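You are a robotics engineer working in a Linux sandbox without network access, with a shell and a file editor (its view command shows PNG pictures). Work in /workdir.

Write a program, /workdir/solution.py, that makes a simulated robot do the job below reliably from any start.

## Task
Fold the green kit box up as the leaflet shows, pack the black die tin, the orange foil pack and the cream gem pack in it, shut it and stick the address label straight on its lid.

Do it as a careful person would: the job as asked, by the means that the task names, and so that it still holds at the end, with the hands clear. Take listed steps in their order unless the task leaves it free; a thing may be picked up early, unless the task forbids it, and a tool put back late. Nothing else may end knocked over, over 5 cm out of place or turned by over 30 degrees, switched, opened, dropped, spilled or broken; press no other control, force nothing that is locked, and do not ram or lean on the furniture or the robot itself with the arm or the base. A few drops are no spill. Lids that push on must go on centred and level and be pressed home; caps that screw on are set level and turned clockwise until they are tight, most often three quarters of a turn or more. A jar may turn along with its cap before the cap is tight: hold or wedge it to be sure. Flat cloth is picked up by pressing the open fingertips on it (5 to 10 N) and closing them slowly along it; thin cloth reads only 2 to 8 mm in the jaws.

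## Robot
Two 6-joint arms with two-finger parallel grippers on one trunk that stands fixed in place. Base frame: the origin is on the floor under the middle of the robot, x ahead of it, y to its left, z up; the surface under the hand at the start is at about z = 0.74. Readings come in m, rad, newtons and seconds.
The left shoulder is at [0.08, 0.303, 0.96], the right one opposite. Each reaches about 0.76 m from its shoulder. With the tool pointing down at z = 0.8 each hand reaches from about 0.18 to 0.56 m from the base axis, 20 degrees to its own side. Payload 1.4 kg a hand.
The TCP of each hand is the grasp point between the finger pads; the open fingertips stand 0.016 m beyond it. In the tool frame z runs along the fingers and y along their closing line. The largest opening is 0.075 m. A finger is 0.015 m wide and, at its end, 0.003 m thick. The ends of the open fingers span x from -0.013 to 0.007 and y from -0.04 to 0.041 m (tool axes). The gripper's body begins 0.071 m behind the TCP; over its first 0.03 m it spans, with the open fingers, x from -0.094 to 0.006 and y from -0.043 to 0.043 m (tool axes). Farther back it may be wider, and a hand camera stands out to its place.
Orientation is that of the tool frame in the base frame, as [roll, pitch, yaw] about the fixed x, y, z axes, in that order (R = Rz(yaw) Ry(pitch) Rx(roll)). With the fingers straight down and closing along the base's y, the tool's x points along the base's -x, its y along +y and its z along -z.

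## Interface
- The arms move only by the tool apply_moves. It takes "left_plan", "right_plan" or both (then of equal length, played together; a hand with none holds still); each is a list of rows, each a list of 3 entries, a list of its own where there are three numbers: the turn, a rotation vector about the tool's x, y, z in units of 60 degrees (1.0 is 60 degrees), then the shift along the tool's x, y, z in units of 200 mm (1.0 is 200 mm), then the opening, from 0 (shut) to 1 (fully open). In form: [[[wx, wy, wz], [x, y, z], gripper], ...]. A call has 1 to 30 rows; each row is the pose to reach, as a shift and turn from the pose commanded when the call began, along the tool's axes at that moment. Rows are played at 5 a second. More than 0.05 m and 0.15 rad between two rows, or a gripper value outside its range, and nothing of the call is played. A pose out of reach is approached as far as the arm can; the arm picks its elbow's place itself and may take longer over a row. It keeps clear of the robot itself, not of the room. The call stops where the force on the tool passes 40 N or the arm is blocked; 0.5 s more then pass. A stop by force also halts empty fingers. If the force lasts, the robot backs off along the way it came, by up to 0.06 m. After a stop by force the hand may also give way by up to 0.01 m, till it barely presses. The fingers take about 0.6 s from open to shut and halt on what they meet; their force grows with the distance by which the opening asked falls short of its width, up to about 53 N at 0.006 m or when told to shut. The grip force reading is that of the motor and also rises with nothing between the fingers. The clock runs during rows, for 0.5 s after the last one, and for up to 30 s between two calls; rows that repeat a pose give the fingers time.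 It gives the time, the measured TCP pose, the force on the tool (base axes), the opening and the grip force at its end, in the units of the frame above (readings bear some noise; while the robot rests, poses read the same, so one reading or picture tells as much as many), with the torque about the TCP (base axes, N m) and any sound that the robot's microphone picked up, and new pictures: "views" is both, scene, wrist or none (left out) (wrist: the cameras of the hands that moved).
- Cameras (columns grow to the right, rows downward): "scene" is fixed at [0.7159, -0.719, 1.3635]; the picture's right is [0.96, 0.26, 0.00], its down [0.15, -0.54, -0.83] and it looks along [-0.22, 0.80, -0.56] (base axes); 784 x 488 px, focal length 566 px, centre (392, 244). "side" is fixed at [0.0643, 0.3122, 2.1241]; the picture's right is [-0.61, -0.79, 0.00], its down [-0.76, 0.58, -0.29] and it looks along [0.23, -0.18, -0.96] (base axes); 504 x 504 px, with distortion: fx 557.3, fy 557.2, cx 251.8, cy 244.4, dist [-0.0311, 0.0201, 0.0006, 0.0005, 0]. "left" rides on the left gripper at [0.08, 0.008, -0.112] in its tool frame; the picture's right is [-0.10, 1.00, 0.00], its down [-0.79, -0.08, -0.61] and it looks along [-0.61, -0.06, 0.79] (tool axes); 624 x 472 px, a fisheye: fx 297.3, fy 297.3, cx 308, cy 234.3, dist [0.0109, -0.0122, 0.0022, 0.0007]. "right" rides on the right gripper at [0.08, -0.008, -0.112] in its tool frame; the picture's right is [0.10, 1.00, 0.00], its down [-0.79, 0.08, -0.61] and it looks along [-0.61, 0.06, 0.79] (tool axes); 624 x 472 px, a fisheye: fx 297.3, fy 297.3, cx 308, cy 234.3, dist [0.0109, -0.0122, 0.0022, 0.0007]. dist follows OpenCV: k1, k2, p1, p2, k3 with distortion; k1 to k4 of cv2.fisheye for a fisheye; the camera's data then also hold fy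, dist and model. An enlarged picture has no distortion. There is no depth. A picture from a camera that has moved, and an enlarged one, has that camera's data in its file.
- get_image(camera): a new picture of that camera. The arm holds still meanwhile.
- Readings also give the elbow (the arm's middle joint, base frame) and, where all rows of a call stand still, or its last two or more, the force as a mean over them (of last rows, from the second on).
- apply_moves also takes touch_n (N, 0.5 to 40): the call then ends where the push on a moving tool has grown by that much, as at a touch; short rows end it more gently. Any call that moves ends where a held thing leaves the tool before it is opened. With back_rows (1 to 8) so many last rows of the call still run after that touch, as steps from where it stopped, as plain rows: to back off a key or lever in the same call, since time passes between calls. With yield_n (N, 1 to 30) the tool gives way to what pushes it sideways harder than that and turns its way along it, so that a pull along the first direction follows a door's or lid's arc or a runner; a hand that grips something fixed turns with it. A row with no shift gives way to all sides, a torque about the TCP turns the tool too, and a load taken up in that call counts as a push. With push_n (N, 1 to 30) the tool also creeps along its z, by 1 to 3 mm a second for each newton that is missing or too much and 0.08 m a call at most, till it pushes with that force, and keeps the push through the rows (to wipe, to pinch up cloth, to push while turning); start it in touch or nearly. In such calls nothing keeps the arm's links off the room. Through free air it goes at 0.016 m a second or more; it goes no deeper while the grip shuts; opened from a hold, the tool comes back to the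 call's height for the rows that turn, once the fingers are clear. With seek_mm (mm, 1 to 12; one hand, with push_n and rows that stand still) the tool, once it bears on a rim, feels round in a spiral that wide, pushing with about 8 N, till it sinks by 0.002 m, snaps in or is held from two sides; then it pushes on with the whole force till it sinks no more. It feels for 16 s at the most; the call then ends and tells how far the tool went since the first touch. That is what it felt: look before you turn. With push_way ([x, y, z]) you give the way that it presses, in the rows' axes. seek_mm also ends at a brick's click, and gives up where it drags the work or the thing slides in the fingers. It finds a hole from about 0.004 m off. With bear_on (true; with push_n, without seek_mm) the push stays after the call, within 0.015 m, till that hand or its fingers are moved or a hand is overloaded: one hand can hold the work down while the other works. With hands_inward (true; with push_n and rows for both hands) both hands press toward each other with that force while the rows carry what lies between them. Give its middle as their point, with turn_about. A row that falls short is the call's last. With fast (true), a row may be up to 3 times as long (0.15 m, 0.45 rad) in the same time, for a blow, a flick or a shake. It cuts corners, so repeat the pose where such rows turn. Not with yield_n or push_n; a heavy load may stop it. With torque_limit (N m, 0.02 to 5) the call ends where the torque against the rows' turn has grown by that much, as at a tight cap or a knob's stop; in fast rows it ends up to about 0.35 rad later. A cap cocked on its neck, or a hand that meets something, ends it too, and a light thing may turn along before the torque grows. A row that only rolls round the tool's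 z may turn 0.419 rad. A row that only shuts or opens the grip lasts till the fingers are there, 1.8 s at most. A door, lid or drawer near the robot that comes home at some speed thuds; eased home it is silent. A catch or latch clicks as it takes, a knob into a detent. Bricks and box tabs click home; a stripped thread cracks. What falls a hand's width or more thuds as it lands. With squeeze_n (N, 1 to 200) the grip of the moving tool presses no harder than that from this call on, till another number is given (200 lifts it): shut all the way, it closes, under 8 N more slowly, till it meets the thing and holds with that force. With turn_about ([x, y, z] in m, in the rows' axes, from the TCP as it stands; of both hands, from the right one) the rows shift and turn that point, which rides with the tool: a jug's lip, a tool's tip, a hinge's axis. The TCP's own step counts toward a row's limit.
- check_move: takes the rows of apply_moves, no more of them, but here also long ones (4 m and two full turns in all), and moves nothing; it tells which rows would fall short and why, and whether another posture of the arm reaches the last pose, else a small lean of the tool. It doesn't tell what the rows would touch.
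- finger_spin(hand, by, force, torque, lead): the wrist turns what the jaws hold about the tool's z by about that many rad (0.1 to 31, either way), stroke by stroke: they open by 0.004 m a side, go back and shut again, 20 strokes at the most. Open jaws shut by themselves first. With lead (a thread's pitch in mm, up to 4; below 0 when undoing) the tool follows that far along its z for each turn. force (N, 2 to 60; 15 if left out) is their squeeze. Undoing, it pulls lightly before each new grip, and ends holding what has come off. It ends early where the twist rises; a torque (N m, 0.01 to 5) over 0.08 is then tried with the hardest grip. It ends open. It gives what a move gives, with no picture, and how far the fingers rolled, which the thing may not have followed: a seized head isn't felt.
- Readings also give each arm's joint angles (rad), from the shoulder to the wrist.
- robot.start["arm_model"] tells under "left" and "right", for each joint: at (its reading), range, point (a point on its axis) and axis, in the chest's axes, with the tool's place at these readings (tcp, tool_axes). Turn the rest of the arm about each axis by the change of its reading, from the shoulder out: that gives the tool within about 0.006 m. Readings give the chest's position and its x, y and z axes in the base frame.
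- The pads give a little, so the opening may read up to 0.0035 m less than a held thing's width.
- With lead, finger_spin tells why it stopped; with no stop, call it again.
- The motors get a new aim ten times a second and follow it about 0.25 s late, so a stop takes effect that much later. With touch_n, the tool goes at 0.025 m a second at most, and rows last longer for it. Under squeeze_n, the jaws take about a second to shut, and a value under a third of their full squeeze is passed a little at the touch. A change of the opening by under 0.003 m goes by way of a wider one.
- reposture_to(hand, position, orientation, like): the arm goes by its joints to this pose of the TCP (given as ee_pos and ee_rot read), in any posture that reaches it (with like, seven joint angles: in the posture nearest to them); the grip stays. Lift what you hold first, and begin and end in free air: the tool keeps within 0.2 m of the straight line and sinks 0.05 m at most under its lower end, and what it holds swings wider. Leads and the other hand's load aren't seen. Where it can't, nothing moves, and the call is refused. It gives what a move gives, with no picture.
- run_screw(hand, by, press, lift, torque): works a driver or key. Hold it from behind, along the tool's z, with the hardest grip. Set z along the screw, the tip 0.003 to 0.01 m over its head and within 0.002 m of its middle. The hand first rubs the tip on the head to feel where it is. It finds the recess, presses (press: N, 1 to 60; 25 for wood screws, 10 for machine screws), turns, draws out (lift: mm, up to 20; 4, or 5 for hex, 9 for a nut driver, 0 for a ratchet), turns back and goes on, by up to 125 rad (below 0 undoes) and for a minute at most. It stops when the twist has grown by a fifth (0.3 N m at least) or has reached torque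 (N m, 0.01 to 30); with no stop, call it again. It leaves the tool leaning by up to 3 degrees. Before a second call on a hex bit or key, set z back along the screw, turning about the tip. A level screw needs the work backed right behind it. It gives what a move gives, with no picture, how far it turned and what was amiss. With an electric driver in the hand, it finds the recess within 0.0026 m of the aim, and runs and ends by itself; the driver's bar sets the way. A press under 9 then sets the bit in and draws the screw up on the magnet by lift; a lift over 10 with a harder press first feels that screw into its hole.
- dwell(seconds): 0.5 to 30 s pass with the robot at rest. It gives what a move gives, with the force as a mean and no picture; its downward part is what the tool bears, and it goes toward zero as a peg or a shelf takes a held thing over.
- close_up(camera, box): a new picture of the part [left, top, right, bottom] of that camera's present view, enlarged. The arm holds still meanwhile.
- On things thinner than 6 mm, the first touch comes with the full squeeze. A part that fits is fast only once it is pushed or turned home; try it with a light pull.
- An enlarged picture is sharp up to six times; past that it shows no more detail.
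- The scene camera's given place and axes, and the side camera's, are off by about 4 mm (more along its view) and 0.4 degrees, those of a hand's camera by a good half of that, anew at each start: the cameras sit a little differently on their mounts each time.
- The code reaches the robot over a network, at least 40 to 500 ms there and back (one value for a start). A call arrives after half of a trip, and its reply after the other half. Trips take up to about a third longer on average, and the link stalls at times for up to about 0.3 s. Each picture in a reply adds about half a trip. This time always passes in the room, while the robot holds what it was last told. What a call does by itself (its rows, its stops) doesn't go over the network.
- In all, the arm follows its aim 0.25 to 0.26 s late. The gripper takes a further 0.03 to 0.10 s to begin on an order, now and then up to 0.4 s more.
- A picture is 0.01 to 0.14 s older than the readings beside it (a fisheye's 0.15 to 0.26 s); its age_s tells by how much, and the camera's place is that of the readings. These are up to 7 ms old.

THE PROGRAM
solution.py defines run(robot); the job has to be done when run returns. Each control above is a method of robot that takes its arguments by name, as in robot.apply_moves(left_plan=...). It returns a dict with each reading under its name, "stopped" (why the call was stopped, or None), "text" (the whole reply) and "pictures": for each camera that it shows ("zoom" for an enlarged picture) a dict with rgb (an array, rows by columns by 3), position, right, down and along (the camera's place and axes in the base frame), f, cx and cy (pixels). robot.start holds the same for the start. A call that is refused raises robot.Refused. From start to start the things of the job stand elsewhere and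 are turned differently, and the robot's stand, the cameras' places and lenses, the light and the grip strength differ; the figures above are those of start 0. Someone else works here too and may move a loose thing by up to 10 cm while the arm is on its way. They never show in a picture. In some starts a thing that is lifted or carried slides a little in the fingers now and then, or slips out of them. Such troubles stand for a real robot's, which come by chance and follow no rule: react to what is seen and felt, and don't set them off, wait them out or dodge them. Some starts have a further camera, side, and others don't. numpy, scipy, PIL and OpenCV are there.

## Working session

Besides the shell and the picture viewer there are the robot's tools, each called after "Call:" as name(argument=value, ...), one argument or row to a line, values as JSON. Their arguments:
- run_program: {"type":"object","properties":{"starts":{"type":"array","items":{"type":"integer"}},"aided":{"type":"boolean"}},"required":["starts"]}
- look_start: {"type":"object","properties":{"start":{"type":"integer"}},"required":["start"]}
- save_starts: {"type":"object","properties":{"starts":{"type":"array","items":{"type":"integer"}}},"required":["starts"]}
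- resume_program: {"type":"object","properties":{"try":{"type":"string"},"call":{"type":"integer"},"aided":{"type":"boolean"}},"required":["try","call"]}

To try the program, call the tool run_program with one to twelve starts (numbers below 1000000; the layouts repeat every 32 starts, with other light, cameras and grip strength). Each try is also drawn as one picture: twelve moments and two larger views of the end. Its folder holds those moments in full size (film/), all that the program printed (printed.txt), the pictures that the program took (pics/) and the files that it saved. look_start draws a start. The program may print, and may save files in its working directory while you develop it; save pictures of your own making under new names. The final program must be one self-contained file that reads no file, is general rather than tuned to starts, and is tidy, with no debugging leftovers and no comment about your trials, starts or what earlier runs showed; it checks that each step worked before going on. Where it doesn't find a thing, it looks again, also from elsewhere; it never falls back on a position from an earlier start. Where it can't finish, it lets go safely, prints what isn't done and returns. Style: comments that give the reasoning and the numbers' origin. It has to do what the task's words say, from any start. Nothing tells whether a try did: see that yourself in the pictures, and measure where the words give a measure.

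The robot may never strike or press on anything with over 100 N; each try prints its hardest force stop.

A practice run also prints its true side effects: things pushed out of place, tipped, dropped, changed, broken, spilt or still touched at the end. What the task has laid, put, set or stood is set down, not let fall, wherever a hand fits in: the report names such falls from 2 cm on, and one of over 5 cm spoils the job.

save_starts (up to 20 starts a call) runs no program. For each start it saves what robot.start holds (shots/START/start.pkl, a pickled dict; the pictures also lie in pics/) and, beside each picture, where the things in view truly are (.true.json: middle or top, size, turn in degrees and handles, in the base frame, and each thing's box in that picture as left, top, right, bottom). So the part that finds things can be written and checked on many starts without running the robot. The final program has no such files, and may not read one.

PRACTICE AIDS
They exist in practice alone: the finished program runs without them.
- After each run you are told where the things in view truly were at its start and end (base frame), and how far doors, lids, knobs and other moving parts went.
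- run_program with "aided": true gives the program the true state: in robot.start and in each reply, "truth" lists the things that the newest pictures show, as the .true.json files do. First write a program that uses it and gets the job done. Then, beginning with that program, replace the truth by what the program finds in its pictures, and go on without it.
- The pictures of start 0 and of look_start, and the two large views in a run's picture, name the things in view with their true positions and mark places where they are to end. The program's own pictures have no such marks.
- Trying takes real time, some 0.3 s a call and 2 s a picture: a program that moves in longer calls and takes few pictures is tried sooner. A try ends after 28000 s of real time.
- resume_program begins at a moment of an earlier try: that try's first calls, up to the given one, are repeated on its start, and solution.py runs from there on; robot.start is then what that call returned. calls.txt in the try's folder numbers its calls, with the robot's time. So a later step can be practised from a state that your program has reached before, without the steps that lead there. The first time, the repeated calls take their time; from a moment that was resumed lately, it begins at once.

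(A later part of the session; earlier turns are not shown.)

```bash
cd /workdir; ls; wc -l src/*.py dev/*.py; cat mk.sh
```

```text
__pycache__
ck
dev
mk.sh
pics
prog.py
runs
shots
solution.py
src
start0
   108 src/1_geo.py
   292 src/2_arm.py
   301 src/3_see.py
   191 src/4_job.py
     2 src/9_run.py
    67 dev/base.py
    25 dev/box.py
    39 dev/clear.py
    31 dev/colfit.py
     7 dev/devjob.py
    63 dev/drv.py
    70 dev/exp.py
    54 dev/exp2.py
    73 dev/fit0.py
    32 dev/fit1.py
    63 dev/hook.py
     8 dev/lay.py
    17 dev/maps.py
    13 dev/mont.py
    79 dev/mot.py
    70 dev/mot2.py
    15 dev/rect0.py
    19 dev/show.py
   294 dev/st.py
    12 dev/stiff.py
  1945 total
#!/bin/bash
cd /workdir; cat src/[0-9]*.py > prog.py
```

```bash
cd /workdir; cat src/0*.py 2>/dev/null; cat src/1_geo.py src/2_arm.py
```

```text
"""Fold the green kit box, pack its three goods, shut it and label its lid.

Lengths are in mm, angles in degrees and forces in N. The world is the robot's base frame
with z counted from the table top. The box's own frame has its origin in the middle of its
floor, x along its length and y toward its lid; the box is worked with its lid away from the
robot, so that its x points to the robot's right.

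The arms are soft and their readings are some degrees off, so the program first measures both
arms against the flat blank. From then on a model of the box, a tree of panels and creases, is
fitted to the pictures after every step: it says where the box has drifted and whether the
step took.
"""
import re

import cv2
import numpy as np

TABLE = 740.0  # height of the table top in the base frame
X, Y, Z = np.eye(3)


class Unfinished(Exception):
    """A step cannot be done; the text says which."""


class Blocked(Unfinished):
    """A move was stopped by force, or a pose is out of reach."""


class Dropped(Unfinished):
    """What a hand carried has left its fingers."""


# ---------------------------------------------------------------------------- geometry

def sin(angle):
    return np.sin(np.radians(angle))


def cos(angle):
    return np.cos(np.radians(angle))


def atan(y, x):
    return np.degrees(np.arctan2(y, x))


def wrap(angle):
    return (angle + 180) % 360 - 180


def norm(v):
    return np.linalg.norm(v, axis=-1)


def unit(v):
    v = np.asarray(v, float)
    return v / np.maximum(norm(v), 1e-9)[..., None]


def rotation(vector):
    return cv2.Rodrigues(np.radians(np.asarray(vector, float)))[0]


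def rotation_vector(matrix):
    return np.degrees(cv2.Rodrigues(np.ascontiguousarray(matrix[:3, :3]))[0].ravel())


def pose(matrix=np.eye(3), place=(0, 0, 0)):
    result = np.eye(4)
    result[:3, :3], result[:3, 3] = matrix, place
    return result


def flat_pose(x, y, yaw, z=0):
    return pose(rotation(Z * yaw), (x, y, z))


def yaw_of(frame):
    return atan(frame[1, 0], frame[0, 0])


def inverse(frame):
    return pose(frame[:3, :3].T, -frame[:3, :3].T @ frame[:3, 3])


def carry(frame, points):
    return np.asarray(points, float) @ frame[:3, :3].T + frame[:3, 3]


def twist(step, about=np.zeros(3)):
    """The motion that turns by step[:3] about a point and shifts by step[3:]."""
    turn = rotation(step[:3])
    return pose(turn, about - turn @ about + step[3:])


def difference(a, b):
    """The turn and the shift from pose a to pose b, in the axes of a."""
    step = inverse(a) @ b
    return np.r_[rotation_vector(step), step[:3, 3]]


def grid(xs, ys, z=0):
    """Points of a level plane, as a picture with x down its rows and y along them."""
    x, y = np.meshgrid(xs, ys, indexing='ij')
    return np.stack([x, y, np.full(x.shape, z)], -1).astype(float)


# ---------------------------------------------------------------------------- the arms

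# The links as robot.start["arm_model"] gives them, with the upper arm upright, the forearm
# level and the fingers down: the step from each joint to the next, and the next one's axis.
LINKS = [((0, 0, 0), Z), ((20, 0, 220), Y), ((0, 0, 264), Y),
         ((245, 0, 60), Y), ((0, 0, -74), X), ((0, 0, 0), Z)]
WRIST = np.array([-44, 0, -166.3])  # where the last two axes meet, in the tool frame
FLANGE = inverse(pose(np.diag([-1., 1, -1]), WRIST))
# The joints' ranges from that posture, less 2 degrees so that no row ends at a stop.
LOWEST = np.array([-140, -86, -86, -176, -86, -116])
HIGHEST = np.array([140, 116, 83, -4, 86, 116])
# N mm a degree, measured by pressing on the table. The wrist is the soft part: a fingertip
# gives way sideways by 3.5 mm a newton.
STIFFNESS = np.radians([370, 370, 370, 19, 16, 12]) * 1000
TIP = (0, 0, 16)  # the end of the shut fingers, in the tool frame
JAWS = 75  # the largest opening

# Balls that cover a hand, as x, y, z and radius in the tool frame. They tell what the robot
# hides in a picture. A finger's y counts from its pad.
FINGER_BALLS = np.array([(0, 1, 10, 9), (-7, 3, -3, 15), (-14, 6, -19, 22),
                         (-9, 15, -46, 25), (-42, 12, -44, 22), (-72, 12, -58, 22)], float)
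BODY_BALLS = np.array([(-16, 26, -80, 27), (-16, -26, -80, 27), (-70, 26, -80, 30),
                       (-70, -26, -80, 30), (-44, 0, -120, 42), (-44, 0, -170, 48),
                       (20, 0, -128, 17), (52, 0, -128, 17), (94, 0, -126, 32)], float)

# What separates an arm's readings from the truth, and how large each part may be expected to
# be: the joints' zeros, their sag per N m, their play, the turn and shift of the arm's foot
# and those of its camera's mount (the last from the task's "good half" of 0.4 deg and 4 mm).
ZEROS, SAG, PLAY, FOOT, MOUNT = (slice(i, i + 6) for i in range(0, 30, 6))
ERROR_SIZES = np.repeat([2, 2, 0.3, 0.3, 0.3, 0.3, 0.4, 4, 0.2, 2], 3)


class Goal:
    """A true tool pose with an opening, and the force that a point of the tool is to exert."""

    def __init__(self, tool, width=None, force=(0, 0, 0), point=TIP):
        self.tool, self.width = tool, width
        self.force, self.point = np.array(force, float), np.array(point, float)

    def but(self, **changes):
        return Goal(**{**vars(self), **changes})

    def shifted(self, shift):
        return self.but(tool=pose(place=shift) @ self.tool)

    def backed(self, distance):
        return self.shifted(-self.tool[:3, 2] * distance)

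    def toward(self, other, part):
        step = difference(self.tool, other.tool) * part
        share = part if self.force.any() and other.force.any() else float(other.force.any())
        return Goal(self.tool @ twist(step), self.width + (other.width - self.width) * part,
                    self.force + (other.force - self.force) * part,
                    self.point + (other.point - self.point) * share)


class Arm:
    """One arm: its kinematics, its errors, its last readings and what it was last told."""

    def __init__(self, name, reply):
        self.name = name
        self.side = 1 if name == 'right' else -1  # its side along the box's x
        self.foot = np.array([60, -300 * self.side, 0.])
        self.errors = np.zeros(len(ERROR_SIZES))
        self.read(reply)
        self.settle()

    def read(self, reply):
        roll, pitch, yaw = np.degrees(reply[self.name + '_ee_rot'])
        self.reading = pose(rotation(Z * yaw) @ rotation(Y * pitch) @ rotation(X * roll),
                            np.array(reply[self.name + '_ee_pos']) * 1000 - Z * TABLE)
        self.width = reply[self.name + '_width'] * 1000
        self.force = np.array(reply[self.name + '_wrist_force'])

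    def settle(self):
        """At the start and after a stop the robot's command is about where the tool stands."""
        width = self.goal.width if hasattr(self, 'goal') else min(self.width, JAWS)
        self.command, self.goal, self.synced = self.reading, Goal(self.tool, width), False

    @property
    def tool(self):
        return self.truth(self.reading)

    def chain(self, joints):
        """The tool's pose, and each joint's place and axis."""
        turn, place, places, axes = np.eye(3), self.foot, [], []
        for (step, axis), angle in zip(LINKS, joints):
            place = place + turn @ step
            places.append(place)
            axes.append(turn @ axis)
            turn = turn @ rotation(axis * angle)
        return pose(turn, place) @ FLANGE, np.array(places), np.array(axes)

    def joints(self, tool):
        """The joint angles for a tool pose, and by how much it is out of reach (0 if not)."""
        wrist = carry(tool, WRIST) - self.foot
        swing = atan(wrist[1], wrist[0])
        fingers = rotation(-Z * swing) @ tool[:3, 2]
        pitch, yaw = atan(-fingers[0], -fingers[2]), np.degrees(np.arcsin(fingers[1].clip(-1, 1)))
        (out, _, up), (_, _, upper), (ahead, _, crank), (_, _, drop) = (s for s, _ in LINKS[1:5])
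        x = np.hypot(*wrist[:2]) - out - drop * sin(pitch)
        z = wrist[2] - up - drop * cos(pitch)
        fore = np.hypot(ahead, crank)
        span = (x * x + z * z - upper ** 2 - fore ** 2) / (2 * upper * fore)
        bend = np.degrees(np.arccos(np.clip(span, -1, 1)))
        shoulder = atan(x, z) - atan(fore * sin(bend), upper + fore * cos(bend))
        elbow = bend - atan(ahead, crank)
        hand = rotation(Z * swing) @ rotation(Y * pitch) @ rotation(X * yaw)
        roll = yaw_of(hand.T @ tool[:3, :3] @ FLANGE[:3, :3].T)
        joints = np.array([swing, shoulder, elbow, pitch - shoulder - elbow, yaw, roll])
        excess = np.maximum(0, np.maximum(LOWEST - joints, joints - HIGHEST)).sum()
        return joints, excess + 100 * max(0, span - 0.98)

    def posture(self, reading):
        """The joint angles at a reading, and the torques of the arm's own weight in N m."""
        joints = self.joints(reading)[0]
        tool, places, axes = self.chain(joints)
        # Rough masses of a light arm, each with the last joint that carries it. The fitted
        # sag takes up their scale.
        masses = [((places[1] + places[2]) / 2, 0.6, 1), (places[2], 0.6, 1),
                  ((places[2] + places[3]) / 2, 0.5, 2), (places[3], 0.45, 2),
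                  (places[4], 0.8, 3), (carry(tool, (-30, 0, -90)), 0.6, 5)]
        torques = np.zeros(6)
        for place, mass, last in masses:
            lever = place - places
            turning = axes[:, 1] * lever[:, 0] - axes[:, 0] * lever[:, 1]
            torques[:last + 1] += 0.00981 * mass * turning[:last + 1]
        return joints, torques

    def bent(self, posture, errors):
        """The true tool pose in a posture."""
        joints, torques = posture
        joints = (joints + errors[ZEROS] + errors[SAG] * torques
                  + errors[PLAY] * np.tanh(torques / 0.1))
        return twist(errors[FOOT], self.foot + Z * 180) @ self.chain(joints)[0]

    def truth(self, reading):
        return self.bent(self.posture(reading), self.errors)

    def reading_for(self, tool):
        """What the arm reads when its tool truly has this pose."""
        reading = tool
        for _ in range(3):
            posture = self.posture(reading)
            reading = tool @ inverse(self.bent(posture, self.errors)) @ self.chain(posture[0])[0]
        return reading

    def reaches(self, *goals):
        return all(self.joints(self.reading_for(g.tool))[1] == 0 for g in goals)

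    def command_for(self, goal):
        """The pose to command for a goal: corrected, within reach, and set off by its force."""
        reading = self.reading_for(goal.tool)
        point = carry(reading, goal.point)
        joints, excess = self.joints(reading)
        # At the edge of its reach the tool leans about its working point, by 25 degrees at most.
        across = rotation(Z * joints[0]) @ Y
        for _ in range(25):
            if excess == 0:
                break
            leans = [twist(np.r_[way * axis, 0, 0, 0], point) @ reading
                     for axis in (across, Z) for way in (1, -1)]
            reading = min(leans, key=lambda lean: self.joints(lean)[1])
            joints, excess = self.joints(reading)
        if excess:
            raise Blocked(f'the {self.name} arm does not reach {point.round()}')
        # The joints are springs: a force comes from commanding each one past its place.
        _, places, axes = self.chain(joints)
        torques = (axes * np.cross(point - places, goal.force)).sum(1)
        return self.chain(np.clip(joints + torques / STIFFNESS, LOWEST - 1, HIGHEST + 1))[0]

    def balls(self):
        """Centres and radii of balls that cover the arm as it stands."""
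        finger = FINGER_BALLS + (0, self.width / 2, 0, 0)
        hand = np.vstack([finger, finger * (1, -1, 1, 1), BODY_BALLS])
        _, places, axes = self.chain(self.joints(self.reading)[0])
        links = [places[i] + (places[i + 1] - places[i]) * part
                 for i in (1, 2) for part in np.linspace(0, 1, 6)]
        links = np.array(links + [places[4] + axes[4] * 66])  # and the wrist's motor
        return (np.vstack([carry(self.tool, hand[:, :3]), links]),
                np.r_[hand[:, 3], np.full(len(links), 55)])


class Rig:
    """Both arms, moved together through goals in true poses."""

    def __init__(self, robot):
        self.robot = robot
        self.left, self.right = Arm('left', robot.start), Arm('right', robot.start)
        self.arms = (self.left, self.right)
        self.scene_error = np.eye(4)
        self.clicks = 0

    def other(self, arm):
        return self.left if arm is self.right else self.right

    def call(self, control, **arguments):
        reply = getattr(self.robot, control)(**arguments)
        for arm in self.arms:
            arm.read(reply)
        heard = re.search(r'heard:(.*)', reply['text'])
        self.clicks += heard[1].count('click') if heard else 0
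        return reply

    def wait(self, seconds):
        self.call('dwell', seconds=seconds)

    def rows(self, paths, step):
        """Cut paths into rows that the robot takes: for each its leg, goals and commands."""
        goals = {arm: arm.goal for arm in paths}
        rows = [(0, goals, {arm: arm.command for arm in paths})]
        for leg in range(max(map(len, paths.values()))):
            ends = {arm: path[min(leg, len(path) - 1)] for arm, path in paths.items()}
            ends = {arm: end if end.width is not None else end.but(width=goals[arm].width)
                    for arm, end in ends.items()}
            gaps = [difference(goals[arm].tool, ends[arm].tool) for arm in paths]
            count = max(max(norm(gap[3:]) / step, norm(gap[:3]) / 7.5) for gap in gaps)
            parts = list(np.linspace(0, 1, max(1, int(np.ceil(count - 1e-6))) + 1)[1:])
            done = 0
            while parts:
                between = {arm: goals[arm].toward(ends[arm], parts[0]) for arm in paths}
                commands = {arm: arm.command_for(between[arm]) for arm in paths}
                gaps = [difference(rows[-1][2][arm], commands[arm]) for arm in paths]
                # A row may span 50 mm and 8.6 degrees; a change of force counts toward that.
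                if all(norm(gap[3:]) < 49 and norm(gap[:3]) < 8.5 for gap in gaps):
                    rows.append((leg, between, commands))
                    done = parts.pop(0)
                elif parts[0] - done > 1e-3:
                    parts.insert(0, (done + parts[0]) / 2)
                else:
                    raise Blocked('a path leaves the reach of its arm')
            goals = ends
        return rows[1:]

    def play(self, rows, options):
        """Play rows; if the robot stops, give the reason and the leg that it was on."""
        for first in range(0, len(rows), 30):
            batch, plans = rows[first:first + 30], {}
            for _, goals, commands in batch:
                for arm, command in commands.items():
                    step = difference(arm.command, command)
                    plans.setdefault(arm.name + '_plan', []).append(
                        [(step[:3] / 60).tolist(), (step[3:] / 200).tolist(),
                         float(np.clip(goals[arm].width / JAWS, 0, 1))])
            reply = self.call('apply_moves', **plans, **options)
            row = re.search(r'in row (\d+)', reply['text']) if reply['stopped'] else None
            leg, goals, commands = batch[min(int(row[1]), len(batch)) - 1 if row else -1]
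            for arm in commands:
                arm.goal, arm.command = goals[arm], commands[arm]
            if reply['stopped'] or 'out of reach' in reply['text']:
                for arm in self.arms if reply['stopped'] else commands:
                    arm.settle()
                return reply['stopped'] or 'out of reach', leg
        return None, None

    def go(self, paths, step=40, rest=0, carrying=False, **options):
        """Move arms along their lists of goals, by step mm a row, then rest for some rows."""
        holding = {arm: [arm.goal] for arm in self.arms if arm not in paths}
        for _ in range(4):
            rows = self.rows(paths, step)
            stop, leg = self.play(rows + rows[-1:] * rest, options)
            if stop is None:
                return
            if 'left the tool' not in stop:
                break
            if carrying:
                raise Dropped(stop)
            # Card that slides out of the jaws also ends a call. Go on from there, and renew
            # the push of the other hand, which any stop takes away.
            paths = {**{arm: path[min(leg, len(path) - 1):] for arm, path in paths.items()},
                     **holding}
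        raise Blocked(stop)

    def sync(self, arm):
        """In free air, command a pose outright, since rows only count from the last command."""
        if arm.synced:
            return
        matrix, place = arm.command[:3, :3], (arm.command[:3, 3] + Z * TABLE) / 1000
        angles = [atan(matrix[2, 1], matrix[2, 2]), -np.degrees(np.arcsin(matrix[2, 0])),
                  yaw_of(matrix)]
        try:
            reply = self.call('reposture_to', hand=arm.name, position=place.tolist(),
                              orientation=np.radians(angles).tolist())
        except self.robot.Refused:
            return
        arm.synced = not reply['stopped']

    def view(self, camera):
        picture = self.call('get_image', camera=camera)['pictures'][camera]
        return View(picture, self, {arm.name: arm for arm in self.arms}.get(camera))
```

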